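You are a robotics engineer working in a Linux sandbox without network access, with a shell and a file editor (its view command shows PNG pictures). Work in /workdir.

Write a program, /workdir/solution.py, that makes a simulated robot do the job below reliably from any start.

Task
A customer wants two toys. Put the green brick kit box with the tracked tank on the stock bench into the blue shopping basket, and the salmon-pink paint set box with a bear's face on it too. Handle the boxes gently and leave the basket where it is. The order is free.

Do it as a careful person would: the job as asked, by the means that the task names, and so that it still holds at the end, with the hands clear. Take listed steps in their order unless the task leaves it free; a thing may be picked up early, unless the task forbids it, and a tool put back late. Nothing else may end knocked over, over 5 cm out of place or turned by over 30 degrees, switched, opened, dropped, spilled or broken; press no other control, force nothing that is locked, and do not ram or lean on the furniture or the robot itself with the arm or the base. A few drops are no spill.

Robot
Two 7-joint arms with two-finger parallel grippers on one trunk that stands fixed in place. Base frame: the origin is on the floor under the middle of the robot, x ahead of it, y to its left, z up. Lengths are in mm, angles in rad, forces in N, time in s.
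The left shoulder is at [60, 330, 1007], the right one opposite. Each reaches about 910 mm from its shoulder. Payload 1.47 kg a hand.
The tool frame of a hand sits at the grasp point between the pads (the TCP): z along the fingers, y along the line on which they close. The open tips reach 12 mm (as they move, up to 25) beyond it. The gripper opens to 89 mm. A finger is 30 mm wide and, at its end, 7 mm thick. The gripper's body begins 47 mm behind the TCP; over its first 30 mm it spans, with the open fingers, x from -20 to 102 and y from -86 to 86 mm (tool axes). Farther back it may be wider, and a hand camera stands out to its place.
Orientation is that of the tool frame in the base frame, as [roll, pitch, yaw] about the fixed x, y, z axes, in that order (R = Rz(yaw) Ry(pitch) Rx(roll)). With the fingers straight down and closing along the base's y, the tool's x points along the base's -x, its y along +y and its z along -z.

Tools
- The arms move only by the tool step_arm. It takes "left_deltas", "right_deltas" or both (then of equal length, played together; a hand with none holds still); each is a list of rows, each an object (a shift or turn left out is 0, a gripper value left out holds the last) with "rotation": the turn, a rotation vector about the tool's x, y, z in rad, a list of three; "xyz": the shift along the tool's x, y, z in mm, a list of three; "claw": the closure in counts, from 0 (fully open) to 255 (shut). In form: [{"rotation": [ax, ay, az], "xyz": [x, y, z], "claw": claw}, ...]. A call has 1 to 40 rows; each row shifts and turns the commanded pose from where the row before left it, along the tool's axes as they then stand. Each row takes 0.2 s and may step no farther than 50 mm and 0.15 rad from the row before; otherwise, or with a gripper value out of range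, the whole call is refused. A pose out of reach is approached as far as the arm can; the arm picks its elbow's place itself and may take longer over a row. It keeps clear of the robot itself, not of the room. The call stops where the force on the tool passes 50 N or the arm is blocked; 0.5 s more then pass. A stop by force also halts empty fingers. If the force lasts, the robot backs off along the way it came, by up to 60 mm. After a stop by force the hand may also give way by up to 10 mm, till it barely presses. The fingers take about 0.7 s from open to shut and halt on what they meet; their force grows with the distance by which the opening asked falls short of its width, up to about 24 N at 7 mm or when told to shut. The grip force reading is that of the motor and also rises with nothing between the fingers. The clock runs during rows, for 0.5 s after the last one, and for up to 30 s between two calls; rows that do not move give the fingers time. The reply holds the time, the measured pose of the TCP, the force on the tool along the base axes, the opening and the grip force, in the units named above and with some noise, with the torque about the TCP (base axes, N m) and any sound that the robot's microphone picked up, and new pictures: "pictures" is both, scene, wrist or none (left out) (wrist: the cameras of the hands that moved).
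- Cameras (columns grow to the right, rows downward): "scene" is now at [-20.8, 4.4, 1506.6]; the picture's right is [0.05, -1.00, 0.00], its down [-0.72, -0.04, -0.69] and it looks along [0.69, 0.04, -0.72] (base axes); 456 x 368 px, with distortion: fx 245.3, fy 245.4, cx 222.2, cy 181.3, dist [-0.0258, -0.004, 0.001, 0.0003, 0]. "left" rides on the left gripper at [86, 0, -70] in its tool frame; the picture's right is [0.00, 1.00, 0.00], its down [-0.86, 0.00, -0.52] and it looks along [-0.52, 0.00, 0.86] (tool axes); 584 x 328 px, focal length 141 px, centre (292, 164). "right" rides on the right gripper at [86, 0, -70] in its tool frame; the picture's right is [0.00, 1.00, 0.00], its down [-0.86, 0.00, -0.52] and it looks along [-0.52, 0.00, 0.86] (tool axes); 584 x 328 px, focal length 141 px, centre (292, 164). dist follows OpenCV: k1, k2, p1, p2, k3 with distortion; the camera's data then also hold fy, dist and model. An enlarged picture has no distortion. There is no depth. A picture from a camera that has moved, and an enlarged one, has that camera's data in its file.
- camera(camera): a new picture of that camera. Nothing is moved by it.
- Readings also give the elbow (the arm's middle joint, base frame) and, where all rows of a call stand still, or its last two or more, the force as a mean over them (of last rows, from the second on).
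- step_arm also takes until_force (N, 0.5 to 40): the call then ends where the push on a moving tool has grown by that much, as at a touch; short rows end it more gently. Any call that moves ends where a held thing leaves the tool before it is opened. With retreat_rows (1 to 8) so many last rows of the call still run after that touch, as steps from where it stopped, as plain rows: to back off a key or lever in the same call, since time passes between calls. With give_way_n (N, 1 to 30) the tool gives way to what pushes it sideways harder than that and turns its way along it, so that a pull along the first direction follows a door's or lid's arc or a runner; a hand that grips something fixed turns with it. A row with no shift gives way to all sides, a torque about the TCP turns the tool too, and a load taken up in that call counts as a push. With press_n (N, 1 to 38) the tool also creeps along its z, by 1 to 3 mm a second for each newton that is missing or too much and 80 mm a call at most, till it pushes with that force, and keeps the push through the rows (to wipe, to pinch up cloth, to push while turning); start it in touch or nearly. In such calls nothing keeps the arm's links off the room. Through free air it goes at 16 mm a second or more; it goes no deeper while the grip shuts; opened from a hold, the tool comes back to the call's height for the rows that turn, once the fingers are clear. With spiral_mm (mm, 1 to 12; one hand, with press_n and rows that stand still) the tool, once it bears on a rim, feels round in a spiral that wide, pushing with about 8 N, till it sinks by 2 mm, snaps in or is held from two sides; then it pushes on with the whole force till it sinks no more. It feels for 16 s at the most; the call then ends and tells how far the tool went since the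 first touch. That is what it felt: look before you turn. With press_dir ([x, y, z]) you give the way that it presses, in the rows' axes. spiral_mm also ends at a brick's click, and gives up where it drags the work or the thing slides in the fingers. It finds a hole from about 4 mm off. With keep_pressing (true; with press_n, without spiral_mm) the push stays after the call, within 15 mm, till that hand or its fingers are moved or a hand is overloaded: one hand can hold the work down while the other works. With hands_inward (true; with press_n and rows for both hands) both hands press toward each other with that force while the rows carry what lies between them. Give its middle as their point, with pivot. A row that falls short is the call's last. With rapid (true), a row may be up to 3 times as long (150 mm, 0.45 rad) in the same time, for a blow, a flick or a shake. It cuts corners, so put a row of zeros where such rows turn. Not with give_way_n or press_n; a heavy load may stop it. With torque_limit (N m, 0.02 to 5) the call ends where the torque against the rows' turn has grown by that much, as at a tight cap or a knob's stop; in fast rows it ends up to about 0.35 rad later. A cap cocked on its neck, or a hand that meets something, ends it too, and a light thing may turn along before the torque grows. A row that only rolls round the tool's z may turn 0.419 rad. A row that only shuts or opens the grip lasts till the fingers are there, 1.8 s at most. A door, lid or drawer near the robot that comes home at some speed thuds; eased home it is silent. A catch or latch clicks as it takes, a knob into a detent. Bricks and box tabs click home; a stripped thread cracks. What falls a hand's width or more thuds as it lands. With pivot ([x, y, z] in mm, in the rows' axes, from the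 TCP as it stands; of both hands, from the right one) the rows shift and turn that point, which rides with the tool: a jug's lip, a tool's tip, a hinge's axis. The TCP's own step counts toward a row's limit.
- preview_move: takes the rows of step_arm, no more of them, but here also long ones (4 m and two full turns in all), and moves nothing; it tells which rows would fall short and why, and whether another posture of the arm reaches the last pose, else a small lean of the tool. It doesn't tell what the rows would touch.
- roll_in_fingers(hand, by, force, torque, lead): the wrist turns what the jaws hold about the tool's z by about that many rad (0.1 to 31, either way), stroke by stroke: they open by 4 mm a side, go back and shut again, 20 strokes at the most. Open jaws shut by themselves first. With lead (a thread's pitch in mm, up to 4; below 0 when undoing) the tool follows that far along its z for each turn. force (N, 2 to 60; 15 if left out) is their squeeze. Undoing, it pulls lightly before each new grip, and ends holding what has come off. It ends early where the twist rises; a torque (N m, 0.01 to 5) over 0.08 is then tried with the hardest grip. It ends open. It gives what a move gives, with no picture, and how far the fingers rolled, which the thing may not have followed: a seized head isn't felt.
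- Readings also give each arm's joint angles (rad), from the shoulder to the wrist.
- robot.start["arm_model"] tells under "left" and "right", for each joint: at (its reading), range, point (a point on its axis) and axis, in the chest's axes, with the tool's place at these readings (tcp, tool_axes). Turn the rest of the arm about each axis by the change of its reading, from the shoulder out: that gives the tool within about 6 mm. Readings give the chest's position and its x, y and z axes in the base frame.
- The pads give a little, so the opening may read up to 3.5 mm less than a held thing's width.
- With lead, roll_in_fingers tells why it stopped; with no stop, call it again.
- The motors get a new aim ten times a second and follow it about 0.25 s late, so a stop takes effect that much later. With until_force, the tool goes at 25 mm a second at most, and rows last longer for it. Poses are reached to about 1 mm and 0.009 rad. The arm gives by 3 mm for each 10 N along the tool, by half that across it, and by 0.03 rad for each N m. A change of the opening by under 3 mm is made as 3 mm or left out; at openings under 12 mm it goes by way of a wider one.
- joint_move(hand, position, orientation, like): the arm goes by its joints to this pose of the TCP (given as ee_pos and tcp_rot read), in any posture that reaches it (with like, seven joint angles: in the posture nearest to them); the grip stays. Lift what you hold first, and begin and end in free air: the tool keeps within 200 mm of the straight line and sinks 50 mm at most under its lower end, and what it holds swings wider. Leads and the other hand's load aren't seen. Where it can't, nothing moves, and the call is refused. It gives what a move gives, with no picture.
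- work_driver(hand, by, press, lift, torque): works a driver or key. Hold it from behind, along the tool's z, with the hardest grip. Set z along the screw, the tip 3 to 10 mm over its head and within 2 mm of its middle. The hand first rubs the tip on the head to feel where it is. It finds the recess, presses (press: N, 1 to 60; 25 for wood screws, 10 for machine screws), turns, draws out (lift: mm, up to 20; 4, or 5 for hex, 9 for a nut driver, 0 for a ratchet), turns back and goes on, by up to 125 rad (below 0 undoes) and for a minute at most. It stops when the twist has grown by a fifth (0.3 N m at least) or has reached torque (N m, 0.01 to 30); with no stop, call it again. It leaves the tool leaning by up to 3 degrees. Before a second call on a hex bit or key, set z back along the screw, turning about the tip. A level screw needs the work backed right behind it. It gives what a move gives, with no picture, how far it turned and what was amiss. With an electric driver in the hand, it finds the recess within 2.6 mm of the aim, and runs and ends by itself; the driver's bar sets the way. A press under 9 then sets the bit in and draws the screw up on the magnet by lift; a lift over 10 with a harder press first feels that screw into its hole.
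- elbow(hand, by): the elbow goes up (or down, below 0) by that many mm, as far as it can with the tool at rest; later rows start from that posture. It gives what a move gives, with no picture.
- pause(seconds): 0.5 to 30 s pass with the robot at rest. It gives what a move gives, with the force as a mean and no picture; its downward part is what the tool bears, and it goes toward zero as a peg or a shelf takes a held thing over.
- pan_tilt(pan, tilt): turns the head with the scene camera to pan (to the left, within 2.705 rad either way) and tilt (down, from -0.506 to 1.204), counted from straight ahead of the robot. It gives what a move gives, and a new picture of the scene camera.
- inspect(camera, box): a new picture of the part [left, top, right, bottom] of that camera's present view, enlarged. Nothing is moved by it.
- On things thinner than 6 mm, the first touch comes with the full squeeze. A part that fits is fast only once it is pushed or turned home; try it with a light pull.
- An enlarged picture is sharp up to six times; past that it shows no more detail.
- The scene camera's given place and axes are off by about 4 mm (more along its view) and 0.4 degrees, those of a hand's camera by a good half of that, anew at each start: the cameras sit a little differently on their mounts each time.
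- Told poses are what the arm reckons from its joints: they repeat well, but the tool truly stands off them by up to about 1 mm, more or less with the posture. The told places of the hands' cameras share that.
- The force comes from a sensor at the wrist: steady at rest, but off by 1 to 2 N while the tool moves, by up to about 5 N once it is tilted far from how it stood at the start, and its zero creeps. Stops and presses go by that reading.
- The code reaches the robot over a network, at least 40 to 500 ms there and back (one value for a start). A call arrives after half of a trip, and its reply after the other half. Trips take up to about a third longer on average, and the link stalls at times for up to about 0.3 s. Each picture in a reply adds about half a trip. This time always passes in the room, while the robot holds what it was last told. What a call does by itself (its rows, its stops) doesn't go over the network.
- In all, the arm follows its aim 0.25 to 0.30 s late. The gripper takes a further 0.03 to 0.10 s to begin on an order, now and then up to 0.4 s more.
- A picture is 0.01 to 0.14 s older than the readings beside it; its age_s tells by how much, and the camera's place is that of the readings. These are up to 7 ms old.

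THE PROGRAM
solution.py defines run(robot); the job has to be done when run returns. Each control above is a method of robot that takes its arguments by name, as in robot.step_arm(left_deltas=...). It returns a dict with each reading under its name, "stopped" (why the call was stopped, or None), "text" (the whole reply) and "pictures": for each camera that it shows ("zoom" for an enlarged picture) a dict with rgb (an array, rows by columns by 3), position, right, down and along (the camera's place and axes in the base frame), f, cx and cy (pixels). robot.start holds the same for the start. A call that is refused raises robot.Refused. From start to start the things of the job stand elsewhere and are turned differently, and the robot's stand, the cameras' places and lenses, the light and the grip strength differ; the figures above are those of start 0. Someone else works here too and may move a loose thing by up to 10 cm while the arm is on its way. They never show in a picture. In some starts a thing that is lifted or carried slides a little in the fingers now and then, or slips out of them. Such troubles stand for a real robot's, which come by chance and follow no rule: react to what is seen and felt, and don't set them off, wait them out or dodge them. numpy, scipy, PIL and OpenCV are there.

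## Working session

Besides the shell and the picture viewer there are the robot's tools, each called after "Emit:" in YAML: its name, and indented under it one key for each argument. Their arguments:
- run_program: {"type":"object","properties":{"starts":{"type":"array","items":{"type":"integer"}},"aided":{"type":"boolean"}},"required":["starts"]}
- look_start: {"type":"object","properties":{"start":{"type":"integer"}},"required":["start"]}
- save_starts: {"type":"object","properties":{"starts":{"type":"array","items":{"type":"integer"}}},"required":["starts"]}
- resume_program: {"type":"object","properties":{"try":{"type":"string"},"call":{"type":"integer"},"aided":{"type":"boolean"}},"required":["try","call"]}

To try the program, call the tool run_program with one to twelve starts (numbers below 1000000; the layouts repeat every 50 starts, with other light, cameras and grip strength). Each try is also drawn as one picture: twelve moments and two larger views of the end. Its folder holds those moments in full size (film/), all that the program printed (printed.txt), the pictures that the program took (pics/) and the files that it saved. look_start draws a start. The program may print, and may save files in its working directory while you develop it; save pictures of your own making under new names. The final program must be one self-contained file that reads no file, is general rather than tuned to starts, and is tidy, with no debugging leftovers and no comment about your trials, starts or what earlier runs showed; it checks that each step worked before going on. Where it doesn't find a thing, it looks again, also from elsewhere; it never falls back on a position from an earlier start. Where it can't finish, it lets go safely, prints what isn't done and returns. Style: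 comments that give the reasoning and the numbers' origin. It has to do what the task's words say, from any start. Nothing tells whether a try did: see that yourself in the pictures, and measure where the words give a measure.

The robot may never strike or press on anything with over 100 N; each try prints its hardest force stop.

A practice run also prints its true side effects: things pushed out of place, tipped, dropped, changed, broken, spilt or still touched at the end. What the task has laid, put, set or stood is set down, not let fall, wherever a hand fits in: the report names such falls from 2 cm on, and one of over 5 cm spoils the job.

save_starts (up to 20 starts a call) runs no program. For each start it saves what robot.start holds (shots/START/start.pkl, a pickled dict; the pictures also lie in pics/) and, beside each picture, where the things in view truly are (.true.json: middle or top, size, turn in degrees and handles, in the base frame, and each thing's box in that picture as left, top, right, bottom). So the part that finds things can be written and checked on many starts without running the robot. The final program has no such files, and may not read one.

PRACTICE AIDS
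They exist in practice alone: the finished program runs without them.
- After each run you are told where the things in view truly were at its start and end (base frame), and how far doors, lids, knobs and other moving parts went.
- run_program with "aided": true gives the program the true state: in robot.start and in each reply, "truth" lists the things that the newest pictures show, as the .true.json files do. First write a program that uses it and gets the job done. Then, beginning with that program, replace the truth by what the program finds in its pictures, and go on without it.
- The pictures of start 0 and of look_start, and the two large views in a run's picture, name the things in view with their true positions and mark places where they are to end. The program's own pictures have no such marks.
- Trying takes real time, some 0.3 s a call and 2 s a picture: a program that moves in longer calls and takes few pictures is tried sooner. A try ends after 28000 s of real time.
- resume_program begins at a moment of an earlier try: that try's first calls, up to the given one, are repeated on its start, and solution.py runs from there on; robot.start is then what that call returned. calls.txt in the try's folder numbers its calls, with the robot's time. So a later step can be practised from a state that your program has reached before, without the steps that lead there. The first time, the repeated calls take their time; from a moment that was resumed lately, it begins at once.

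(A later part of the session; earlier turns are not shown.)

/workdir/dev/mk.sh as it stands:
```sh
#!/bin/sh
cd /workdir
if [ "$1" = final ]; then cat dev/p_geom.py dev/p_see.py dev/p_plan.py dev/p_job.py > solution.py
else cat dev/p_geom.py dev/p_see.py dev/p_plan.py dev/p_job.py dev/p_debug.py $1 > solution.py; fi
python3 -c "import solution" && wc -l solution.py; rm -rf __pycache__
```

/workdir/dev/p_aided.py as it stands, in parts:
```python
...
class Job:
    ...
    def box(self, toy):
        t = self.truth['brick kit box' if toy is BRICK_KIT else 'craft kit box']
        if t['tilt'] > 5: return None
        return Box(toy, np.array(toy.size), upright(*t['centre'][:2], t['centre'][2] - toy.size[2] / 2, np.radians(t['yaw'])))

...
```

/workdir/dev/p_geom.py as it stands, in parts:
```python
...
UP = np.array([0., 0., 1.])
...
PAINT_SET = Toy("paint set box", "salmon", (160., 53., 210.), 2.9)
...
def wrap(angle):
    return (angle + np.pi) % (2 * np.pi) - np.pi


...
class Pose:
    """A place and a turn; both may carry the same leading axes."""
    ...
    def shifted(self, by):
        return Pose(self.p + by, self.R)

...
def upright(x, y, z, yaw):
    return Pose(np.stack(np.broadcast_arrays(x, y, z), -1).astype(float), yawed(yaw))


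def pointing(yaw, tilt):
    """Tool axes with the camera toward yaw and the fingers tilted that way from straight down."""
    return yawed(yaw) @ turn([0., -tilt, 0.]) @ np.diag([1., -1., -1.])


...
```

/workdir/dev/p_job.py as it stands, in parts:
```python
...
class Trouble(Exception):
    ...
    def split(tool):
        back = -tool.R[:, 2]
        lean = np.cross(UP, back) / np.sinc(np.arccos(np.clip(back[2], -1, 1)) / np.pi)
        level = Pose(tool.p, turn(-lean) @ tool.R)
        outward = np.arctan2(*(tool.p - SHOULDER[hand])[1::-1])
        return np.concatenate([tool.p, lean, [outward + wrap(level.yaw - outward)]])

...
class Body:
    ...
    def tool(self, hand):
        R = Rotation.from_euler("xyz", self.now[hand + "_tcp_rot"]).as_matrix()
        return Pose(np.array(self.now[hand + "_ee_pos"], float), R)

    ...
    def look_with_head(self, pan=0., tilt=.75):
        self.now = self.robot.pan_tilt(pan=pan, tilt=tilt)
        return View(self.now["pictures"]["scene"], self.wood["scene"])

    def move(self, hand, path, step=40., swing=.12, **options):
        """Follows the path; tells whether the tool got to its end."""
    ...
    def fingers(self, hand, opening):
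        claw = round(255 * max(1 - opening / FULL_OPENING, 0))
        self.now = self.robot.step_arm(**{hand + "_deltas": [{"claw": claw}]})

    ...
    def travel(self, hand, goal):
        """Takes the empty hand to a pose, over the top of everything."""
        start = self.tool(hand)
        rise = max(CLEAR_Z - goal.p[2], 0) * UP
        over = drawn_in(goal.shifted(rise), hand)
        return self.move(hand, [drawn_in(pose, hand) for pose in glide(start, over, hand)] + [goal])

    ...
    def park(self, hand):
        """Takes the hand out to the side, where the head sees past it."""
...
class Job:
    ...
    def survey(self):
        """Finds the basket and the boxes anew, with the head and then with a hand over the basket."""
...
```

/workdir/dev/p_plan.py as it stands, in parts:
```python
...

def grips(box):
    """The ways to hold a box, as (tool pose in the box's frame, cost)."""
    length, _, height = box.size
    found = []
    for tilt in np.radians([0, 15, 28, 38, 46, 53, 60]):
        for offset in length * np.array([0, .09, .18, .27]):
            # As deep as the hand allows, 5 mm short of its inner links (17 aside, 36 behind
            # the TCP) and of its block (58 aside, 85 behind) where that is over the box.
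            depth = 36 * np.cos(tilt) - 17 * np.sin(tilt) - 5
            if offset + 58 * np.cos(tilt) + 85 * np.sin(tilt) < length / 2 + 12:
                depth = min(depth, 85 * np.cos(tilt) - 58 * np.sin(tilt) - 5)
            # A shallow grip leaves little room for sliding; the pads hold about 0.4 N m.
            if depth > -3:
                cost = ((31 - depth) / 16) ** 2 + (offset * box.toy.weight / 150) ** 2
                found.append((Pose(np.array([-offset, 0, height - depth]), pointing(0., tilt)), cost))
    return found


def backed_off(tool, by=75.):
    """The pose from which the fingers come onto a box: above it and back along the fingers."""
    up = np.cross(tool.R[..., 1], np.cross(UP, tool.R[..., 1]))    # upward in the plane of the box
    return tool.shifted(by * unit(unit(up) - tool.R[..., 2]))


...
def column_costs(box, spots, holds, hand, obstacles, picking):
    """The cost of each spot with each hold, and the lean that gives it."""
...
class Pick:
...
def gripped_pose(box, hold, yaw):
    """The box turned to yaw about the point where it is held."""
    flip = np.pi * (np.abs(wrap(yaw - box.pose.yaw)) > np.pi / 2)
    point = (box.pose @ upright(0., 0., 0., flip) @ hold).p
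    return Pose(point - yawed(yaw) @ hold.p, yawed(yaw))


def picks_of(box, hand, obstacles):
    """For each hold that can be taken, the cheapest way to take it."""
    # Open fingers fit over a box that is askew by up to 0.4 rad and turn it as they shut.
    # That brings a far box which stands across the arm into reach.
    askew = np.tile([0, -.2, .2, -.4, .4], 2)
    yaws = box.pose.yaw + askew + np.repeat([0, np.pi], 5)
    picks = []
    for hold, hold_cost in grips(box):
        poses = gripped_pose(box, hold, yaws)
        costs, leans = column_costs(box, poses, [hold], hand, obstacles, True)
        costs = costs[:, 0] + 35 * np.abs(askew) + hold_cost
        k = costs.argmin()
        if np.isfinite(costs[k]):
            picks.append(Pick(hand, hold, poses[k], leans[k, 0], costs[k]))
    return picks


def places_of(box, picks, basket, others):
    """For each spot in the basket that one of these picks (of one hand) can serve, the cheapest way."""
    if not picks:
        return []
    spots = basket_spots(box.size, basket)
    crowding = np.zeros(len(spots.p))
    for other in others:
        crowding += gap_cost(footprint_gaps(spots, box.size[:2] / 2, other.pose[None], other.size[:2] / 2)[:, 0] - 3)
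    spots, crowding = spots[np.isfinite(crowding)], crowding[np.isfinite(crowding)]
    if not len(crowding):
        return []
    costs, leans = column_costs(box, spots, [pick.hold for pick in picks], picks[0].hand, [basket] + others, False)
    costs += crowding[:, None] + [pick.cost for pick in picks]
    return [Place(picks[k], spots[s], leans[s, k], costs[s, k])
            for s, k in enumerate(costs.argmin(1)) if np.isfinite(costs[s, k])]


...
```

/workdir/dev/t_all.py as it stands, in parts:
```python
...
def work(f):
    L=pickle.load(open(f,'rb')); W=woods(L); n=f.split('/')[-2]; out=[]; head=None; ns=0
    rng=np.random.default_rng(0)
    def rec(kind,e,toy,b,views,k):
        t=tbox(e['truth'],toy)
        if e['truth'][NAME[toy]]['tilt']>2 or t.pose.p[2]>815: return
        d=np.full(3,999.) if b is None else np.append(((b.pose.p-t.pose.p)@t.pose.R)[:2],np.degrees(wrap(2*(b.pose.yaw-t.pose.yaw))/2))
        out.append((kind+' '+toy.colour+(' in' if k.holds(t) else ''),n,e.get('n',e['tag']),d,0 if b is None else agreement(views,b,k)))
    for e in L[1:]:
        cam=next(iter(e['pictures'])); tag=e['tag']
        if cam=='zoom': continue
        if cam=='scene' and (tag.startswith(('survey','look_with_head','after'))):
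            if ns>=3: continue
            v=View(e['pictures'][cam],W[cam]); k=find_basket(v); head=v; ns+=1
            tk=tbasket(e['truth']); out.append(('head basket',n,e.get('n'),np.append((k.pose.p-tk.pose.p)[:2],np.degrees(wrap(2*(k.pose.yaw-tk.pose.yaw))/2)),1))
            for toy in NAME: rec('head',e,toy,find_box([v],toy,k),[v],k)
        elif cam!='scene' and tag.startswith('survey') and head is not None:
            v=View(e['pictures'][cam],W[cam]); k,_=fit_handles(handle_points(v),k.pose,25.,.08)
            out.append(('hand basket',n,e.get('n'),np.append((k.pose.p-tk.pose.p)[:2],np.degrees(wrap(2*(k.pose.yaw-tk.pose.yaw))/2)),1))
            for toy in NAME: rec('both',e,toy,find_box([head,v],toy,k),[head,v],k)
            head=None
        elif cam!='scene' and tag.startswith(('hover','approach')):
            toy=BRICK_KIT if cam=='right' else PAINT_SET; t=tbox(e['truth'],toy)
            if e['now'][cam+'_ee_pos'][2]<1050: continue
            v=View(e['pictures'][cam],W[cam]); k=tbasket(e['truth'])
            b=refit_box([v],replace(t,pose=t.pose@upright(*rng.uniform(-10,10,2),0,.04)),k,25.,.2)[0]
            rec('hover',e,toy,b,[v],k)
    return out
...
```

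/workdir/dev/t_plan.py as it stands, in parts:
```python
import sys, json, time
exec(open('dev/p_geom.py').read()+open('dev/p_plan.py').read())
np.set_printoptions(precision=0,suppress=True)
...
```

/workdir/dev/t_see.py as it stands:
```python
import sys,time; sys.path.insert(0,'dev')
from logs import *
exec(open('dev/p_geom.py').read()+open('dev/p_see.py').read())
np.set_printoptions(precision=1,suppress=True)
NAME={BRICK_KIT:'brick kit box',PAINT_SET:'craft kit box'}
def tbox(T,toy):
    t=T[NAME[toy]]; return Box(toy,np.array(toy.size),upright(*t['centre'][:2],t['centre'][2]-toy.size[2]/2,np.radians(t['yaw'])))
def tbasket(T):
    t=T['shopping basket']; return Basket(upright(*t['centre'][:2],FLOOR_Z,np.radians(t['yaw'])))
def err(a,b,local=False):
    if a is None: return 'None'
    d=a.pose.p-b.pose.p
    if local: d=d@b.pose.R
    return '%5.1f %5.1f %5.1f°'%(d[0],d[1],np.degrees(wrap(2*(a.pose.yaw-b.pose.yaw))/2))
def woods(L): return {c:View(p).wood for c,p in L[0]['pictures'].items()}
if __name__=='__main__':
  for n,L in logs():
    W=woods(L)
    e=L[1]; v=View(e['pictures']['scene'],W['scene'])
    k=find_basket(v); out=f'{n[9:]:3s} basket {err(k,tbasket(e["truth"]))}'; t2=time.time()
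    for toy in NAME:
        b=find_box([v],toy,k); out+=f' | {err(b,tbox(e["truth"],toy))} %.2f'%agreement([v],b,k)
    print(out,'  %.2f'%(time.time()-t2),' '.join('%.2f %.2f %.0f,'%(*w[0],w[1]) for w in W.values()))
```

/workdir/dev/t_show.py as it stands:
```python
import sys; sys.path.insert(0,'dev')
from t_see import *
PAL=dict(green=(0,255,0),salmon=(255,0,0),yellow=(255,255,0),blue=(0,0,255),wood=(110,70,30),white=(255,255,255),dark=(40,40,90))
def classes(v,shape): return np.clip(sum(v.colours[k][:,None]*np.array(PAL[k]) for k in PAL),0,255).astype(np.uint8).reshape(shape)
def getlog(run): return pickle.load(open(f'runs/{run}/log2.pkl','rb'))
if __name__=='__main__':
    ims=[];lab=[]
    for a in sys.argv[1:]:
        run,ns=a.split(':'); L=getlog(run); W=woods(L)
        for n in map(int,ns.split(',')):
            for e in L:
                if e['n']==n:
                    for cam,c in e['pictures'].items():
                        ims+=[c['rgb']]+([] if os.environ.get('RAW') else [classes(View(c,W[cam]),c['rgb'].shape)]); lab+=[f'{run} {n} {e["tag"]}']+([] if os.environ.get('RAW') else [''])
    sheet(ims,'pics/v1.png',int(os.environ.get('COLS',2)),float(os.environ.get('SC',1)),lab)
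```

```bash
cd /workdir && python3 - <<'EOF'
s=open('dev/p_plan.py').read()
a=s.index('def grips('); b=s.index('def backed_off')
s=s[:a]+'''def grips(box):
    """The ways to hold a box: for each tilt and place along it, the holds from deep to shallow."""
    length, _, height = box.size
    for tilt in np.radians([0, 15, 28, 38, 46, 53, 60]):
        for offset in length * np.array([0, .09, .18, .27]):
            # As deep as the hand allows, 5 mm short of its inner links (17 aside, 36 behind
            # the TCP) and of its block (58 aside, 85 behind) where that is over the box.
            deepest = 36 * np.cos(tilt) - 17 * np.sin(tilt) - 5
            if offset + 58 * np.cos(tilt) + 85 * np.sin(tilt) < length / 2 + 12:
                deepest = min(deepest, 85 * np.cos(tilt) - 58 * np.sin(tilt) - 5)
            yield [Pose(np.array([-offset, 0, height - depth]), pointing(0., tilt))
                   for depth in np.arange(deepest, -3, -10)]


def grip_cost(box, hold):
    """A shallow grip leaves little room for sliding, and the pads hold about 0.4 N m."""
    return ((31 - box.size[2] + hold.p[2]) / 16) ** 2 + (hold.p[0] * box.toy.weight / 150) ** 2


'''+s[b:]
a=s.index('    picks = []\n    for hold, hold_cost'); b=s.index('def places_of')
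s=s[:a]+'''    picks = []
    for holds in filter(None, grips(box)):
        poses = gripped_pose(box, holds[0], yaws)
        costs, leans = column_costs(box, poses, holds, hand, obstacles, True)
        costs += 35 * np.abs(askew)[:, None] + [grip_cost(box, hold) for hold in holds]
        k, h = np.unravel_index(costs.argmin(), costs.shape)
        if np.isfinite(costs[k, h]):
            picks.append(Pick(hand, holds[h], poses[k], leans[k, h], costs[k, h]))
    return picks


'''+s[b:]
open('dev/p_plan.py','w').write(s)
EOF
export OMP_NUM_THREADS=1 OPENBLAS_NUM_THREADS=1
python3 dev/t_plan.py 1 3 7 9 14 > /tmp/a.txt 2>&1 & python3 dev/t_plan.py 2 10 13 15 16 > /tmp/b.txt 2>&1; wait; cat /tmp/a.txt /tmp/b.txt
sed -i 's/if ns>=3: continue/if ns>=int(os.environ.get("NS",4)): continue/' dev/t_all.py; NS=20 python3 dev/t_all.py 'runs/008*/log2.pkl' | tail -30
```

```text
 1 11s 1s r c 3.4/ 4.2 tilt 38 off  0 ask -0.0 [ 0. 20.  0.  0.] [-5. 37.] -173  |  l c 0.2/ 1.3 tilt 15 off 14 ask  0.0 [0. 0. 0. 0.] [ 59. -52.]  180
 3 8s 1s r c 2.6/ 7.0 tilt 38 off 25 ask -0.0 [ 0.  0.  0. 20.] [-10. -19.]  -15  |  l c 0.9/ 6.9 tilt 28 off  0 ask  0.0 [ 0.  0.  0. 20.] [71. 48.]  -15
 7 4s 0s r c 7.2/18.3 tilt 53 off 50 ask  0.0 [ 0.  0.  0. 20.] [-33.   4.]  -30  |  l c 2.1/22.2 tilt 28 off 43 ask  0.0 [ 0.  0.  3. 20.] [123.  20.]  -75
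 9 9s 1s r c 6.1/ 8.3 tilt 38 off 25 ask  0.0 [ 0. 10.  0.  0.] [ -6. -49.]    0  |  l c 1.3/ 2.1 tilt 38 off  0 ask -0.0 [0. 0. 0. 0.] [-59.  52.]    0
14 6s 0s r c 5.0/10.3 tilt 53 off 50 ask  0.0 [ 0.  0.  0. 20.] [17. 11.]  158  |  l c 0.8/ 8.7 tilt 15 off 14 ask  0.0 [ 0.  0.  0. 20.] [-74. -65.]    0
 2 10s 1s r c 2.3/ 4.1 tilt 38 off 25 ask  0.0 [0. 0. 0. 0.] [  6. -49.]    0  |  l c 3.4/ 4.2 tilt 38 off 14 ask -0.0 [ 0. 10.  0.  0.] [-59.  52.]    0
10 10s 1s r c 1.9/ 3.7 tilt 38 off 25 ask  0.0 [0. 0. 0. 0.] [ -6. -49.]    0  |  l c 3.7/ 4.8 tilt 28 off 14 ask  0.0 [ 0. 20.  0.  0.] [-59.  52.]    0
13 9s 1s r c 1.9/ 3.9 tilt 38 off  0 ask  0.0 [0. 0. 0. 0.] [ -6. -49.]    0  |  l c 3.0/ 3.9 tilt 38 off 14 ask  0.0 [ 0. 10.  0.  0.] [-59.  52.]    0
15 7s 1s r c 5.9/ 9.1 tilt 15 off  0 ask  0.0 [ 0. 10.  0. 20.] [ -6. -49.]    0  |  l c 1.0/ 2.9 tilt 28 off 14 ask -0.0 [ 0.  0.  0. 10.] [-59.  52.]    0
16 12s 1s r c 0.6/ 1.2 tilt 28 off  0 ask  0.0 [0. 0. 0. 0.] [  5. -37.] -173  |  l c 3.4/ 4.4 tilt 28 off 14 ask  0.0 [ 0. 20.  0.  0.] [-59.  52.]   -0
both green       n=  5 rms [5.6 2.  0.2] agree min 0.45
both green in    n= 26 rms [1.8 3.5 0.4] agree min 0.57
both salmon      n= 22 rms [4.3 3.5 0.6] agree min 0.50
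both salmon in   n=  9 rms [2.1 1.8 0.8] agree min 0.64
hand basket      n= 31 rms [2.5 2.2 0.4] agree min 1.00
head basket      n= 31 rms [5.3 1.3 0.2] agree min 1.00
head green       n=  5 rms [5.3 2.5 0.7] agree min 0.51
head green in    n= 26 rms [3.1 3.4 0.6] agree min 0.38
       008_start3 62 [-93.9 133.6  15.5] 0.38
head salmon      n= 22 rms [4.5 4.5 0.6] agree min 0.49
head salmon in   n=  9 rms [9.8 4.7 1.8] agree min 0.61
hover green      n= 12 rms [2.7 2.8 0.3] agree min 0.65
hover salmon     n=  4 rms [2.7 1.1 0.4] agree min 0.82
```

```bash
cd /workdir && dev/mk.sh && cat > dev/summ.sh <<'EOF'
#!/bin/bash
# compact digest of runs: plans, slides, troubles
for d in $(ls -dv runs/$1*); do echo "== $d"; python3 - "$d" <<'PY'
import sys,re
last=None
for l in open(sys.argv[1]+'/printed.txt'):
    l=l.rstrip()
    if l.startswith('PLAN'):
        k=re.sub(r'cost \S+','',l)
        if k!=last: print('  ',re.sub(r'\s+',' ',l)[5:].replace('.0','')[:110])
        last=k
    elif l.startswith(('Looking','Not done','Traceback')) or 'Error' in l: print('  !!',l[:150])
    elif 'left the tool' in l or 'sound' in l or 'short' in l or 'blocked' in l: print('  **',re.sub(r'\s+',' ',l)[:60],'…',l[-70:])
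    elif 'grip slid' in l and '[0. 0. 0.]' not in l:
        k=l.split('low')[0]
        if k!=last: print('   ~',re.sub(r'\s+',' ',l)[:52])
        last=k
PY
done
EOF
chmod +x dev/summ.sh
```

```text
1032 solution.py
```

Emit:
run_program:
  starts: [50,52,54,55,56,57,58,59,60,61,62,63]
  aided: true

```text
start 50: the program ran to its end; ended at 172 s after 82 calls; force stops 0; side effects: none; picture: runs/009_start50/film.png
truly, at the start (base frame, mm): brick kit box middle [568.0, -272.0, 900.0], turned -178.0 degrees; shopping basket middle [819.0, -45.0, 908.0], turned 179.0 degrees; craft kit box middle [695.0, 316.0, 905.0], turned 19.0 degrees; right basket handle middle [653.0, -42.0, 1021.0], turned to -0.0 degrees (shut 0.0, open 97.0)
truly, at the end (base frame, mm): brick kit box middle [812.0, -95.0, 903.0], turned 178.0 degrees; shopping basket middle [819.0, -45.0, 908.0], turned 179.0 degrees; craft kit box middle [759.0, 11.0, 908.0], turned -1.0 degrees
truly, parts that move: right basket handle turns from 0 (shut) to 97 (open) degrees: -0 at the start, -0 to -0 on the way, -0 at the end; left basket handle turns from 0 (shut) to 97 (open) degrees: -0 at the start, -0 to -0 on the way, -0 at the end; top bench drawer unit drawer slides from 0 (shut) to 475 (open) mm: 0 at the start, 0 to 0 on the way, 0 at the end

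start 52: the program ran to its end; ended at 207 s after 80 calls; force stops 0; side effects: none; picture: runs/009_start52/film.png
truly, at the start (base frame, mm): brick kit box middle [729.0, -336.0, 900.0], turned -150.0 degrees; shopping basket middle [650.0, -50.0, 908.0], turned 0.0 degrees; craft kit box middle [629.0, 210.0, 905.0], turned 104.0 degrees; left basket handle middle [484.0, -50.0, 1021.0], turned to -0.0 degrees (shut 0.0, open 97.0)
truly, at the end (base frame, mm): brick kit box middle [658.0, -87.0, 903.0], turned -173.0 degrees; shopping basket middle [650.0, -50.0, 908.0], turned 0.0 degrees; craft kit box middle [595.0, 4.0, 908.0], turned -180.0 degrees
truly, parts that move: left basket handle turns from 0 (shut) to 97 (open) degrees: -0 at the start, -0 to -0 on the way, -0 at the end; right basket handle turns from 0 (shut) to 97 (open) degrees: -0 at the start, -0 to -0 on the way, -0 at the end; top bench drawer unit drawer slides from 0 (shut) to 475 (open) mm: 0 at the start, 0 to 0 on the way, 0 at the end

start 54: the program ran to its end; ended at 168 s after 77 calls; force stops 0; side effects: none; picture: runs/009_start54/film.png
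truly, at the start (base frame, mm): brick kit box middle [685.0, -273.0, 900.0], turned 158.0 degrees; shopping basket middle [799.0, 26.0, 908.0], turned 5.0 degrees; craft kit box middle [698.0, 399.0, 905.0], turned -14.0 degrees; left basket handle middle [634.0, 10.0, 1021.0], turned to -0.0 degrees (shut 0.0, open 97.0)
truly, at the end (base frame, mm): brick kit box middle [799.0, -23.0, 903.0], turned -175.0 degrees; shopping basket middle [799.0, 26.0, 908.0], turned 5.0 degrees; craft kit box middle [735.0, 69.0, 908.0], turned 5.0 degrees
truly, parts that move: left basket handle turns from 0 (shut) to 97 (open) degrees: -0 at the start, -0 to -0 on the way, -0 at the end; right basket handle turns from 0 (shut) to 97 (open) degrees: -0 at the start, -0 to -0 on the way, -0 at the end; top bench drawer unit drawer slides from 0 (shut) to 475 (open) mm: 0 at the start, 0 to 0 on the way, 0 at the end

start 55: the program ran to its end; ended at 161 s after 61 calls; force stops 0; side effects: none; picture: runs/009_start55/film.png
truly, at the start (base frame, mm): brick kit box middle [375.0, -364.0, 900.0], turned -174.0 degrees; shopping basket middle [570.0, -4.0, 908.0], turned -6.0 degrees; craft kit box middle [668.0, 330.0, 905.0], turned 19.0 degrees; left basket handle middle [405.0, 13.0, 1021.0], turned to -0.0 degrees (shut 0.0, open 97.0)
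truly, at the end (base frame, mm): brick kit box middle [569.0, -42.0, 903.0], turned -179.0 degrees; shopping basket middle [570.0, -4.0, 908.0], turned -6.0 degrees; craft kit box middle [517.0, 50.0, 908.0], turned -6.0 degrees
truly, parts that move: left basket handle turns from 0 (shut) to 97 (open) degrees: -0 at the start, -0 to -0 on the way, -0 at the end; right basket handle turns from 0 (shut) to 97 (open) degrees: -0 at the start, -0 to -0 on the way, -0 at the end; top bench drawer unit drawer slides from 0 (shut) to 475 (open) mm: 0 at the start, 0 to 0 on the way, 0 at the end

start 56: the program ran to its end; ended at 153 s after 61 calls; force stops 0; side effects: none; picture: runs/009_start56/film.png
truly, at the start (base frame, mm): brick kit box middle [575.0, -329.0, 900.0], turned 3.0 degrees; shopping basket middle [717.0, -45.0, 908.0], turned 178.0 degrees; craft kit box middle [596.0, 220.0, 905.0], turned -115.0 degrees; right basket handle middle [551.0, -40.0, 1021.0], turned to -0.0 degrees (shut 0.0, open 97.0)
truly, at the end (base frame, mm): brick kit box middle [709.0, -94.0, 903.0], turned -2.0 degrees; shopping basket middle [717.0, -45.0, 908.0], turned 178.0 degrees; craft kit box middle [663.0, 6.0, 908.0], turned 178.0 degrees
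truly, parts that move: right basket handle turns from 0 (shut) to 97 (open) degrees: -0 at the start, -0 to -0 on the way, -0 at the end; left basket handle turns from 0 (shut) to 97 (open) degrees: -0 at the start, -0 to -0 on the way, -0 at the end; top bench drawer unit drawer slides from 0 (shut) to 475 (open) mm: 0 at the start, 0 to 0 on the way, 0 at the end; second bench drawer unit drawer slides from 0 (shut) to 475 (open) mm: 0 at the start, 0 to 0 on the way, 0 at the end

start 57: the program ran to its end; ended at 364 s after 165 calls; force stops 0; side effects: none; picture: runs/009_start57/film.png
truly, at the start (base frame, mm): brick kit box middle [478.0, -302.0, 900.0], turned -141.0 degrees; shopping basket middle [878.0, 14.0, 908.0], turned 88.0 degrees; craft kit box middle [458.0, 249.0, 905.0], turned 170.0 degrees
truly, at the end (base frame, mm): brick kit box middle [872.0, -24.0, 903.0], turned -122.0 degrees; shopping basket middle [878.0, 14.0, 908.0], turned 88.0 degrees; craft kit box middle [594.0, 56.0, 826.0], turned -180.0 degrees
truly, parts that move: left basket handle turns from 0 (shut) to 97 (open) degrees: -0 at the start, -0 to -0 on the way, -0 at the end; right basket handle turns from 0 (shut) to 97 (open) degrees: -0 at the start, -0 to -0 on the way, -0 at the end; top bench drawer unit drawer slides from 0 (shut) to 475 (open) mm: 0 at the start, 0 to 0 on the way, 0 at the end

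start 58: the program ran to its end; ended at 147 s after 64 calls; force stops 0; side effects: none; picture: runs/009_start58/film.png
truly, at the start (base frame, mm): brick kit box middle [480.0, -346.0, 900.0], turned 25.0 degrees; shopping basket middle [650.0, -50.0, 908.0], turned 0.0 degrees; craft kit box middle [604.0, 418.0, 905.0], turned -30.0 degrees; left basket handle middle [484.0, -50.0, 1021.0], turned to -0.0 degrees (shut 0.0, open 97.0)
truly, at the end (base frame, mm): brick kit box middle [644.0, -99.0, 903.0], turned 0.0 degrees; shopping basket middle [650.0, -50.0, 908.0], turned 0.0 degrees; craft kit box middle [589.0, 0.0, 908.0], turned 0.0 degrees
truly, parts that move: left basket handle turns from 0 (shut) to 97 (open) degrees: -0 at the start, -0 to -0 on the way, -0 at the end; right basket handle turns from 0 (shut) to 97 (open) degrees: -0 at the start, -0 to -0 on the way, -0 at the end; top bench drawer unit drawer slides from 0 (shut) to 475 (open) mm: 0 at the start, 0 to 0 on the way, 0 at the end

start 59: the program ran to its end; ended at 291 s after 139 calls; force stops 0; side effects: none; picture: runs/009_start59/film.png
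truly, at the start (base frame, mm): brick kit box middle [816.0, -257.0, 900.0], turned 3.0 degrees; shopping basket middle [680.0, -10.0, 908.0], turned -5.0 degrees; craft kit box middle [620.0, 247.0, 905.0], turned 146.0 degrees; left basket handle middle [515.0, 3.0, 1021.0], turned to -0.0 degrees (shut 0.0, open 97.0); sticky hand toy middle [505.0, -520.0, 814.0], turned -90.0 degrees
truly, at the end (base frame, mm): brick kit box middle [668.0, -61.0, 903.0], turned -5.0 degrees; shopping basket middle [680.0, -10.0, 908.0], turned -5.0 degrees; craft kit box middle [616.0, 32.0, 908.0], turned 175.0 degrees
truly, parts that move: left basket handle turns from 0 (shut) to 97 (open) degrees: -0 at the start, -0 to -0 on the way, -0 at the end; right basket handle turns from 0 (shut) to 97 (open) degrees: -0 at the start, -0 to -0 on the way, -0 at the end; top bench drawer unit drawer slides from 0 (shut) to 475 (open) mm: 0 at the start, 0 to 0 on the way, 0 at the end

start 60: the program ran to its end; ended at 151 s after 61 calls; force stops 0; side effects: none; picture: runs/009_start60/film.png
truly, at the start (base frame, mm): brick kit box middle [734.0, -266.0, 900.0], turned -159.0 degrees; shopping basket middle [650.0, 0.0, 908.0], turned 0.0 degrees; craft kit box middle [713.0, 294.0, 905.0], turned 80.0 degrees; left basket handle middle [484.0, 0.0, 1021.0], turned to -0.0 degrees (shut 0.0, open 97.0)
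truly, at the end (base frame, mm): brick kit box middle [647.0, -49.0, 903.0], turned 180.0 degrees; shopping basket middle [650.0, 0.0, 908.0], turned 0.0 degrees; craft kit box middle [593.0, 51.0, 908.0], turned -1.0 degrees
truly, parts that move: left basket handle turns from 0 (shut) to 97 (open) degrees: -0 at the start, -0 to -0 on the way, -0 at the end; right basket handle turns from 0 (shut) to 97 (open) degrees: -0 at the start, -0 to -0 on the way, -0 at the end; top bench drawer unit drawer slides from 0 (shut) to 475 (open) mm: 0 at the start, 0 to 0 on the way, 0 at the end

start 61: the program ran to its end; ended at 268 s after 120 calls; force stops 0; side effects: none; picture: runs/009_start61/film.png
truly, at the start (base frame, mm): brick kit box middle [603.0, -379.0, 900.0], turned -17.0 degrees; shopping basket middle [607.0, -17.0, 908.0], turned 175.0 degrees; craft kit box middle [412.0, 287.0, 905.0], turned -74.0 degrees; right basket handle middle [442.0, -2.0, 1021.0], turned to -0.0 degrees (shut 0.0, open 97.0)
truly, at the end (base frame, mm): brick kit box middle [601.0, -64.0, 903.0], turned -5.0 degrees; shopping basket middle [607.0, -18.0, 908.0], turned 175.0 degrees; craft kit box middle [525.0, 52.0, 908.0], turned -13.0 degrees
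truly, parts that move: right basket handle turns from 0 (shut) to 97 (open) degrees: -0 at the start, -0 to -0 on the way, -0 at the end; left basket handle turns from 0 (shut) to 97 (open) degrees: -0 at the start, -0 to -0 on the way, -0 at the end; top bench drawer unit drawer slides from 0 (shut) to 475 (open) mm: 0 at the start, 0 to 0 on the way, 0 at the end

start 62: the program ran to its end; ended at 161 s after 64 calls; force stops 0; side effects: none; picture: runs/009_start62/film.png
truly, at the start (base frame, mm): brick kit box middle [401.0, -437.0, 900.0], turned -8.0 degrees; shopping basket middle [559.0, -58.0, 908.0], turned 4.0 degrees; craft kit box middle [441.0, 206.0, 905.0], turned -141.0 degrees; left basket handle middle [394.0, -70.0, 1021.0], turned to -0.0 degrees (shut 0.0, open 97.0); right basket handle middle [724.0, -46.0, 1021.0], turned to -0.0 degrees (shut 0.0, open 97.0)
truly, at the end (base frame, mm): brick kit box middle [566.0, -106.0, 903.0], turned 4.0 degrees; shopping basket middle [559.0, -58.0, 908.0], turned 4.0 degrees; craft kit box middle [495.0, -11.0, 908.0], turned -176.0 degrees
truly, parts that move: left basket handle turns from 0 (shut) to 97 (open) degrees: -0 at the start, -0 to -0 on the way, -0 at the end; right basket handle turns from 0 (shut) to 97 (open) degrees: -0 at the start, -0 to -0 on the way, -0 at the end; top bench drawer unit drawer slides from 0 (shut) to 475 (open) mm: 0 at the start, 0 to 0 on the way, 0 at the end

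start 63: the program ran to its end; ended at 150 s after 61 calls; force stops 0; side effects: none; picture: runs/009_start63/film.png
truly, at the start (base frame, mm): brick kit box middle [723.0, -333.0, 900.0], turned 20.0 degrees; shopping basket middle [665.0, -54.0, 908.0], turned -8.0 degrees; craft kit box middle [784.0, 198.0, 905.0], turned 12.0 degrees; left basket handle middle [501.0, -30.0, 1021.0], turned to -0.0 degrees (shut 0.0, open 97.0)
truly, at the end (base frame, mm): brick kit box middle [659.0, -105.0, 903.0], turned -8.0 degrees; shopping basket middle [665.0, -54.0, 908.0], turned -8.0 degrees; craft kit box middle [611.0, -6.0, 908.0], turned -8.0 degrees
truly, parts that move: left basket handle turns from 0 (shut) to 97 (open) degrees: -0 at the start, -0 to -0 on the way, -0 at the end; right basket handle turns from 0 (shut) to 97 (open) degrees: -0 at the start, -0 to -0 on the way, -0 at the end; top bench drawer unit drawer slides from 0 (shut) to 475 (open) mm: 0 at the start, 0 to 0 on the way, 0 at the end
```

```bash
cd /workdir && dev/summ.sh 009 | uniq -c | cut -c6-
```

```text
 1 == runs/009_start50
 1    green right cost 1.3/5.3 tilt 38 [ -0. 0. 187.] askew 0 [[0, 0], [0, 20]] [ -6. -49.] -0
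 1    salmon left cost 1.4/4.2 tilt 38 [-14. 0. 197.] askew 0 [[0, 0], [0, 20]] [-59. 39.] -0
 1   **  45 96.9 l lift [682, 311, 1086] F [-0.7, 0.2, 0.1] w 0.0 18 … e held thing left the tool; the commanded pose is now the measured one
 1   !! Looking again: the paint set box slipped out
 1    salmon left cost 1.3/4.2 tilt 38 [ -0. 0. 197.] askew 0 [[0, 0], [0, 20]] [-59. 52.] -0
 1    ~  grip slid [ 0.3 -0. 15.9] turn -0.5 low 1045 [ 689.
 1    ~  grip slid [ 0.3 0. 24.5] turn -1.4 low 1058 [ 729.3
 1    ~  grip slid [ 0.4 0. 30.3] turn -2.2 low 802 [758. 9.
 1 == runs/009_start52
 1    green right cost 2.4/3.1 tilt 38 [ -0. 0. 187.] askew 0 [[0, 10], [0, 0]] [ 5. -37.] 7
 1    green right cost 2.3/4.1 tilt 38 [-25. 0. 187.] askew 0 [[0, 0], [0, 0]] [ 6. -49.] 0
 1   **  19 57.1 r lift [705, -350, 1144] F [0.1, 0.5, 0.3] w 0.0 22 … e held thing left the tool; the commanded pose is now the measured one
 1   !! Looking again: the brick kit box slipped out
 1    green right cost 1.8/2.6 tilt 38 [ -0. 0. 187.] askew 0 [[0, 0], [0, 0]] [ 5. -37.] 7
 1    salmon left cost 3/3.8 tilt 38 [-14. 0. 197.] askew 0 [[0, 10], [0, 0]] [-59. 52.] 0
 1 == runs/009_start54
 1    green right cost 1.8/5.7 tilt 38 [-25. 0. 187.] askew 0 [[0, 0], [0, 20]] [ -6. -49.] 0
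 1   **  16 36.1 r lift [664, -262, 1126] F [-0.1, 0.4, -0.3] w 0.0  … e held thing left the tool; the commanded pose is now the measured one
 1   !! Looking again: the brick kit box slipped out
 1    green right cost 1.3/5.7 tilt 38 [ -0. 0. 187.] askew -0 [[0, 0], [0, 20]] [ -6. -49.] -0
 1    ~  grip slid [1.5 0. 4.1] turn -0.5 low 802 [798. -23.
 1    salmon left cost 1.4/3.4 tilt 38 [-14. 0. 197.] askew -0 [[0, 0], [0, 10]] [-59. 52.] -0
 1    ~  grip slid [-1.5 0. 14.6] turn -1.2 low 1047 [ 698.9
 1    ~  grip slid [-3.2 -0. 17. ] turn -2.7 low 799 [735.1 
 1 == runs/009_start55
 1    green right cost 0.4/2.1 tilt 15 [ -0. 0. 175.] askew 0 [[0, 0], [0, 10]] [ 5. -37.] 7
 1    salmon left cost 1/1.8 tilt 28 [-14. 0. 191.] askew 0 [[0, 0], [0, 0]] [-59. 52.] 0
 1 == runs/009_start56
 1    green right cost 1.1/4.1 tilt 28 [-25. 0. 181.] askew 0 [[0, 0], [0, 10]] [ -6. -49.] -0
 1    salmon left cost 3/5.4 tilt 28 [ -0. 0. 191.] askew -0 [[0, 10], [0, 10]] [-59. 52.] 0
 1 == runs/009_start57
 1    green right cost 7.9/19 tilt 53 [-50. 0. 197.] askew 0 [[0, 0], [0, 20]] [-33. 4.] -30
 1    ~  grip slid [ 0.1 -0. -3.6] turn -1.1 low 1064 [ 479.
 1    salmon left cost 2.1/20.5 tilt 28 [-43. 0. 191.] askew -0 [[0, 0], [3, 20]] [-123. -20.] 105
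 1    salmon left cost 2.1/20.5 tilt 28 [-43. 0. 191.] askew 0 [[0, 0], [3, 20]] [-123. -20.] 105
 1   **  50 104.8 l cross [578, 199, 1261] F [1.5, -0.4, 2.5] w 0.0  … e held thing left the tool; the commanded pose is now the measured one
 1   !! Looking again: the paint set box slipped out
 1    salmon left cost 2.2/18.9 tilt 38 [-43. 0. 197.] askew 0 [[0, 0], [0, 20]] [123. 20.] -75
 1   !! Looking again: the paint set box is no longer where it was
 1    salmon left cost 3.3/20.1 tilt 38 [-43. 0. 197.] askew -0 [[0, 10], [0, 20]] [-123. -20.] 105
 1   !! Looking again: the paint set box is no longer where it was
 1    salmon left cost 3.3/19.4 tilt 38 [-43. 0. 197.] askew 0 [[0, 10], [0, 20]] [123. 20.] -75
 1   !! Looking again: the paint set box is no longer where it was
 1    salmon left cost 3.3/20.2 tilt 38 [-43. 0. 197.] askew 0 [[0, 10], [0, 20]] [-123. -20.] 105
 1   !! Looking again: the paint set box is no longer where it was
 1    salmon left cost 3.3/19.6 tilt 38 [-43. 0. 197.] askew 0 [[0, 10], [0, 20]] [123. 20.] -75
 4   !! Looking again: the paint set box is no longer where it was
 1   !! Looking again: the paint set box isn't in sight
 1    salmon left cost 3.3/19.9 tilt 38 [-43. 0. 197.] askew -0 [[0, 10], [0, 20]] [-123. -20.] 105
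 1   !! Looking again: the paint set box is no longer where it was
 1    salmon left cost 3.3/20.2 tilt 38 [-43. 0. 197.] askew 0 [[0, 10], [0, 20]] [123. 20.] -75
 2   !! Looking again: the paint set box is no longer where it was
 1   !! Not done: the paint set box is not in the basket.
 1 == runs/009_start58
 1    green right cost 1.1/3.2 tilt 28 [-25. 0. 181.] askew 0 [[0, 0], [0, 0]] [ -6. -49.] 0
 1    salmon left cost 1.4/2.3 tilt 38 [-14. 0. 197.] askew 0 [[0, 0], [0, 0]] [-59. 52.] 0
 1 == runs/009_start59
 1    green right cost 6.1/8.3 tilt 38 [-25. 0. 187.] askew 0 [[0, 10], [0, 0]] [ -6. -49.] 0
 1   **  16 40.9 r lift [784, -261, 1080] F [-0.1, 0.5, 0.6] w 0.0 2 … e held thing left the tool; the commanded pose is now the measured one
 1   !! Looking again: the brick kit box slipped out
 1   **  34 82.2 r lift [774, -266, 1084] F [-0.4, 0.0, 0.5] w 0.0 2 … e held thing left the tool; the commanded pose is now the measured one
 1   !! Looking again: the brick kit box slipped out
 1    salmon left cost 1.4/2.1 tilt 38 [-14. 0. 197.] askew -0 [[0, 0], [0, 0]] [-59. 39.] 0
 1    salmon left cost 1.4/2.1 tilt 38 [-14. 0. 197.] askew 0 [[0, 0], [0, 0]] [-59. 39.] 0
 1   **  81 180.5 l lift [608, 253, 1082] F [0.4, -0.8, 0.2] w 0.0 1 … e held thing left the tool; the commanded pose is now the measured one
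 1   !! Looking again: the paint set box slipped out
 1    salmon left cost 1.3/2.1 tilt 38 [ -0. 0. 197.] askew 0 [[0, 0], [0, 0]] [-59. 52.] 0
 1   ** 102 216.0 l lift [615, 248, 1091] F [0.1, -0.4, 0.1] w 0.0 2 … e held thing left the tool; the commanded pose is now the measured one
 1   !! Looking again: the paint set box slipped out
 1    salmon left cost 1.5/2.2 tilt 38 [-14. 0. 197.] askew 0 [[0, 0], [0, 0]] [-59. 39.] 0
 1    ~  grip slid [-0.3 -0. 1.8] turn 1.6 low 1062 [ 627.6 
 1    ~  grip slid [ 0.6 -0. 9.3] turn 3.3 low 800 [621.4 31
 1 == runs/009_start60
 1    green right cost 2/3.8 tilt 38 [-25. 0. 187.] askew 0 [[0, 0], [0, 0]] [ -6. -49.] 0
 1    ~  grip slid [0.1 0. 2.2] turn 2.6 low 1057 [ 737.9 -2
 1    ~  grip slid [0.3 0. 0.1] turn 0.9 low 805 [647.3 -49.
 1    salmon left cost 3.7/4.8 tilt 28 [-14. 0. 191.] askew 0 [[0, 20], [0, 0]] [-59. 52.] 0
 1    ~  grip slid [ 0.7 -0. -2.3] turn -1.7 low 1064 [ 587.
 1 == runs/009_start61
 1    green right cost 0.6/3 tilt 28 [ -0. 0. 181.] askew 0 [[0, 0], [0, 0]] [ -6. -49.] 0
 1    ~  grip slid [-0. 0. 4.5] turn -0.5 low 1061 [ 597.7 -
 1    salmon left cost 0.8/1.6 tilt 28 [ -0. 0. 191.] askew 0 [[0, 0], [0, 0]] [-59. 52.] -0
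 1    salmon left cost 0.8/1.6 tilt 28 [ -0. 0. 191.] askew -0 [[0, 0], [0, 0]] [-59. 52.] -0
 1   **  48 118.7 l lift [413, 286, 1203] F [-1.3, -3.2, -0.2] w 17. … e held thing left the tool; the commanded pose is now the measured one
 1   !! Looking again: the paint set box slipped out
 1    salmon left cost 0.8/1.6 tilt 28 [ -0. 0. 191.] askew -0 [[0, 0], [0, 0]] [-59. 52.] 0
 1    salmon left cost 0.7/1.6 tilt 28 [ -0. 0. 191.] askew 0 [[0, 0], [0, 0]] [-59. 52.] 0
 1   **  66 151.5 l lift [409, 263, 1080] F [-1.7, -2.4, -1.2] w 0.0 … e held thing left the tool; the commanded pose is now the measured one
 1   !! Looking again: the paint set box slipped out
 1    salmon left cost 0.8/1.6 tilt 28 [ -0. 0. 191.] askew -0 [[0, 0], [0, 0]] [-59. 52.] 0
 1   **  87 191.6 l lift [411, 265, 1145] F [-1.3, -2.4, -0.5] w 0.0 … e held thing left the tool; the commanded pose is now the measured one
 1   !! Looking again: the paint set box slipped out
 1    salmon left cost 0.8/1.6 tilt 28 [ -0. 0. 191.] askew 0 [[0, 0], [0, 0]] [-59. 52.] 0
 1    ~  grip slid [ 8.3 -0. -15.3] turn -0.3 low 822 [545.9
 1   ** 115 253.6 l cross<put_back [529, 87, 1245] F [-0.4, -1.1, -0 … e held thing left the tool; the commanded pose is now the measured one
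 1   !! Looking again: the paint set box slipped out
 1 == runs/009_start62
 1    green right cost 0.1/2.6 tilt 15 [ -0. 0. 175.] askew -0 [[0, 0], [0, 0]] [ -6. -49.] 0
 1    ~  grip slid [ 0.1 -0. -0.3] turn -4.8 low 1054 [ 391.
 1    ~  grip slid [ 0.7 -0. -1.1] turn -6.1 low 1065 [ 554.
 1    salmon left cost 0.8/1.7 tilt 28 [-14. 0. 191.] askew 0 [[0, 0], [0, 0]] [-59. 52.] -0
 1 == runs/009_start63
 1    green right cost 2.3/4.1 tilt 38 [-25. 0. 187.] askew 0 [[0, 0], [0, 0]] [ 0. -49.] 0
 1    salmon left cost 3.2/3.8 tilt 38 [-14. 0. 197.] askew 0 [[0, 10], [0, 0]] [-59. 39.] -0
```

```bash
cd /workdir && sed -n '/^ 4[3-9] /,/^ 5[0-2] /p' runs/009_start61/printed.txt | cut -c1-230 | head -20; echo ...; sed -n '/^10[2-9] /,$p' runs/009_start61/printed.txt | cut -c1-230 | head -48; RAW=1 COLS=3 python3 dev/t_show.py 009_start61:103,105,108,110,113,114
```

```text
 43  112.0 l approach                   [413, 286, 991] F [-1.6, -2.9, -0.4] w 76.8 0.0 el [-27, 310, 1291] q7 -1.7 
        truth [('brick', [601.0, -63.0, 903.0], -5.0, 0), ('shopp', [607.0, -17.0, 908.0], 175.0, 0), ('craft', [412.0, 287.0, 905.0], -74.0, 0)]
        agree 0.75 salmon 1v [413.1 286.3 905. ] yaw 106.2 tilt 0 h210
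 45  114.2 l fingers<lift               [412, 286, 991] F [-1.7, -2.9, -0.4] w 52.4 28.4 el [-29, 310, 1290] q7 -1.7 
        truth [('brick', [601.0, -63.0, 903.0], -5.0, 0), ('shopp', [607.0, -17.0, 908.0], 175.0, 0), ('craft', [412.0, 287.0, 905.0], -74.0, 0)]
        grip slid [0. 0. 0.] turn 0.0 low 800 [412.6 286.2 905.2] yaw -73.6 tilt 0 h210
 47  115.9 l lift                       [413, 287, 1006] F [-0.8, -3.1, -2.8] w 52.4 27.5 el [-30, 310, 1290] q7 -1.7 
 48  118.7 l lift                       [413, 286, 1203] F [-1.3, -3.2, -0.2] w 17.2 3.2 el [-16, 315, 1294] q7 -1.4 stopped in row 12 (left hand): the held thing left the tool; the commanded pose is now the measured one
Looking again: the paint set box slipped out
 49  121.3 l park<survey<w              [330, 519, 1270] F [-0.3, -0.4, 0.2] w 0.0 16.2 el [-42, 279, 1282] q7 -0.6 
        truth [('brick', [601.0, -64.0, 903.0], -5.0, 0), ('shopp', [607.0, -18.0, 908.0], 175.0, 0), ('craft', [407.0, 264.0, 905.0], -70.0, 0)]
        handles 366/1030 [608.1 -52.8 803. ] yaw -22.5 tilt 0
        handles 677/1030 [611.9 -14.8 803. ] yaw -4.8 tilt 0
        handles 362/1030 [545.6  56.5 803. ] yaw 84.7 tilt 0
 51  128.3 l travel<survey<w            [570, 12, 1231] F [-1.8, -2.0, -0.6] w 0.0 17.1 el [85, 298, 1302] q7 -0.1 
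...
103  223.6 l fingers<lift               [414, 262, 992] F [-2.2, -3.2, 1.9] w 52.4 28.2 el [-35, 306, 1288] q7 -1.6 
        truth [('brick', [601.0, -64.0, 903.0], -5.0, 0), ('shopp', [607.0, -18.0, 908.0], 175.0, 0), ('craft', [414.0, 262.0, 905.0], -71.0, 0)]
        grip slid [0. 0. 0.] turn 0.0 low 800 [414.  262.4 905.3] yaw -70.9 tilt 0 h210
105  225.2 l lift                       [414, 261, 1005] F [-1.1, -2.8, -2.6] w 52.4 27.7 el [-39, 306, 1287] q7 -1.6 
106  228.7 l lift                       [413, 262, 1257] F [-1.4, -2.5, -3.0] w 52.4 27.5 el [-3, 318, 1298] q7 -1.3 
        truth [('brick', [601.0, -64.0, 903.0], -5.0, 0), ('shopp', [607.0, -18.0, 908.0], 175.0, 0), ('craft', [413.0, 261.0, 1170.0], -72.0, 1)]
        grip slid [0. 0. 0.] turn 0.0 low 1065 [ 413.3  262.  1170.8] yaw -71.4 tilt 0 h210
108  234.3 l cross                      [554, 38, 1257] F [-0.1, -0.2, -2.1] w 52.4 27.9 el [145, 298, 1291] q7 0.6 
        truth [('brick', [601.0, -64.0, 903.0], -5.0, 0), ('shopp', [607.0, -18.0, 908.0], 175.0, 0), ('craft', [554.0, 38.0, 1167.0], -5.0, 1)]
        grip slid [0. 0. 0.] turn 0.0 low 1065 [ 553.6   38.8 1170.4] yaw -5.0 tilt 0 h210
        truth [('brick', [601.0, -64.0, 903.0], -5.0, 0), ('shopp', [607.0, -18.0, 908.0], 175.0, 0), ('craft', [554.0, 38.0, 1166.0], -5.0, 1)]
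        truth [('brick', [601.0, -64.0, 903.0], -5.0, 0), ('shopp', [607.0, -18.0, 908.0], 175.0, 0), ('craft', [554.0, 38.0, 1166.0], -5.0, 1)]
        handles 1207/1681 [609. -16. 803.] yaw -4.9 tilt 0
        handles 1207/1681 [609. -16. 803.] yaw -4.9 tilt 0
112  247.3 l set_down                   [554, 38, 998] F [-0.3, -0.6, -2.0] w 52.4 27.6 el [126, 303, 1296] q7 0.8 stopped in row 10 (left hand): the force on the tool changed by as much as was asked; the commanded pose now lies o
        truth [('brick', [601.0, -64.0, 903.0], -5.0, 0), ('shopp', [607.0, -18.0, 908.0], 175.0, 0), ('craft', [554.0, 38.0, 908.0], -5.0, 0)]
        grip slid [  8.3  -0.  -15.3] turn -0.3 low 822 [545.9  38.9 927.6] yaw -4.9 tilt 0 h210
114  252.1 l put_back                   [561, 38, 1241] F [-0.4, -0.7, -2.5] w 52.4 27.3 el [140, 298, 1292] q7 0.6 
115  253.6 l cross<put_back             [529, 87, 1245] F [-0.4, -1.1, -0.1] w 0.0 22.6 el [77, 301, 1303] q7 0.1 stopped in row 5 (left hand): the held thing left the tool; the commanded pose is now the measured one
Looking again: the paint set box slipped out
116  256.2 l park<survey<w              [331, 519, 1270] F [0.0, 0.1, 0.1] w 0.0 22.7 el [-42, 279, 1282] q7 -0.6 
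        truth [('brick', [601.0, -64.0, 903.0], -5.0, 0), ('shopp', [607.0, -18.0, 908.0], 175.0, 0), ('craft', [525.0, 52.0, 908.0], -13.0, 0)]
        handles 378/1045 [536.  -73.2 803. ] yaw -93.7 tilt 0
        handles 702/1045 [612.1 -14.9 803. ] yaw -4.9 tilt 0
        handles 378/1045 [536.1 -73.2 803. ] yaw 86.3 tilt 0
118  263.4 l travel<survey<w            [567, 13, 1231] F [-1.3, -2.3, -0.3] w 0.0 22.6 el [82, 296, 1302] q7 -0.1 
        truth [('brick', [601.0, -64.0, 903.0], -5.0, 0), ('shopp', [607.0, -18.0, 908.0], 175.0, 0), ('craft', [525.0, 52.0, 908.0], -13.0, 0)]
        handles 773/958 [608.3 -17.8 803. ] yaw -4.7 tilt 0
        agree 0.64 green 2v [600.1 -62.6 900. ] yaw 174.5 tilt 0 h200
        agree 0.64 green 2v [600.1 -62.6 900. ] yaw 174.5 tilt 0 h200
        agree 0.64 green 2v [601.8 -63.1 900. ] yaw 174.5 tilt 0 h200
        agree 0.05 salmon 2v [839.3 635.1 905. ] yaw 158.6 tilt 0 h210
        agree 0.07 salmon 2v [942.8 604.5 905. ] yaw 165.2 tilt 0 h210
        agree 0.51 salmon 2v [524.5  58.1 905. ] yaw 165.5 tilt 0 h210
        agree 0.05 salmon 2v [839.3 635.1 905. ] yaw 158.6 tilt 0 h210
        agree 0.07 salmon 2v [942.8 604.5 905. ] yaw 165.2 tilt 0 h210
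        agree 0.51 salmon 2v [524.5  58.1 905. ] yaw 165.5 tilt 0 h210
        agree 0.52 salmon 2v [528.1  55.1 905. ] yaw 166.0 tilt 0 h210
SURVEY basket [608.3 -17.8 803. ] yaw -4.7 tilt 0 | green [601.8 -63.1 900. ] yaw 174.5 tilt 0 h200 | salmon [528.1  55.1 905. ] yaw 166.0 tilt 0 h210
120  267.7 l park                       [329, 521, 1270] F [-0.2, 0.2, 0.2] w 0.0 22.9 el [-42, 277, 1281] q7 -0.7 



                                                                                                                                                                                                                                      
```

```bash
cd /workdir && cat > dev/x_fric.py <<'EOF'

def _run(robot):
    job = Job(robot); body = job.body
    job.survey()
    toy = PAINT_SET
    body.park('right')
    box = job.boxes[toy]; hand = 'left'
    flip = np.pi * (abs(wrap(box.pose.yaw)) > np.pi / 2)
    pose = box.pose @ upright(0., 0., 0., flip)
    grip = pose @ Pose(np.array([0, 0, 210 - 3.]), pointing(0., 0.))
    body.travel(hand, backed_off(grip, 110.))
    body.move(hand, [grip], until_force=4)
    def show(tag):
        r = robot.pause(seconds=.5); body.now = r
        print(tag, r['left_ee_pos'], r['left_wrist_force'], r['left_grip_width'], r['left_finger_force'])
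    show('free')
    for opening in (51., 48.):
        body.fingers(hand, opening); show('grip %s' % opening)
        for k in range(5):
            body.move(hand, [body.tool(hand).shifted(-3 * UP)], step=1.); print('   push', body.now['left_ee_pos'], body.now['left_wrist_force'], body.now['left_finger_force'])
        body.fingers(hand, 70.); body.move(hand, [grip])
    # topple it outward: push its top sideways
    side = pose.R[:, 1] * np.sign(pose.R[1, 1]) * -1
    body.fingers(hand, 89.)
    body.move(hand, [grip.shifted(side * 70 + 5 * UP)], step=8.)
    body.move(hand, [body.tool(hand).shifted(100 * UP)])
    body.park(hand); body.look_with_head()
EOF
dev/mk.sh dev/x_fric.py
```

```text
1059 solution.py
```

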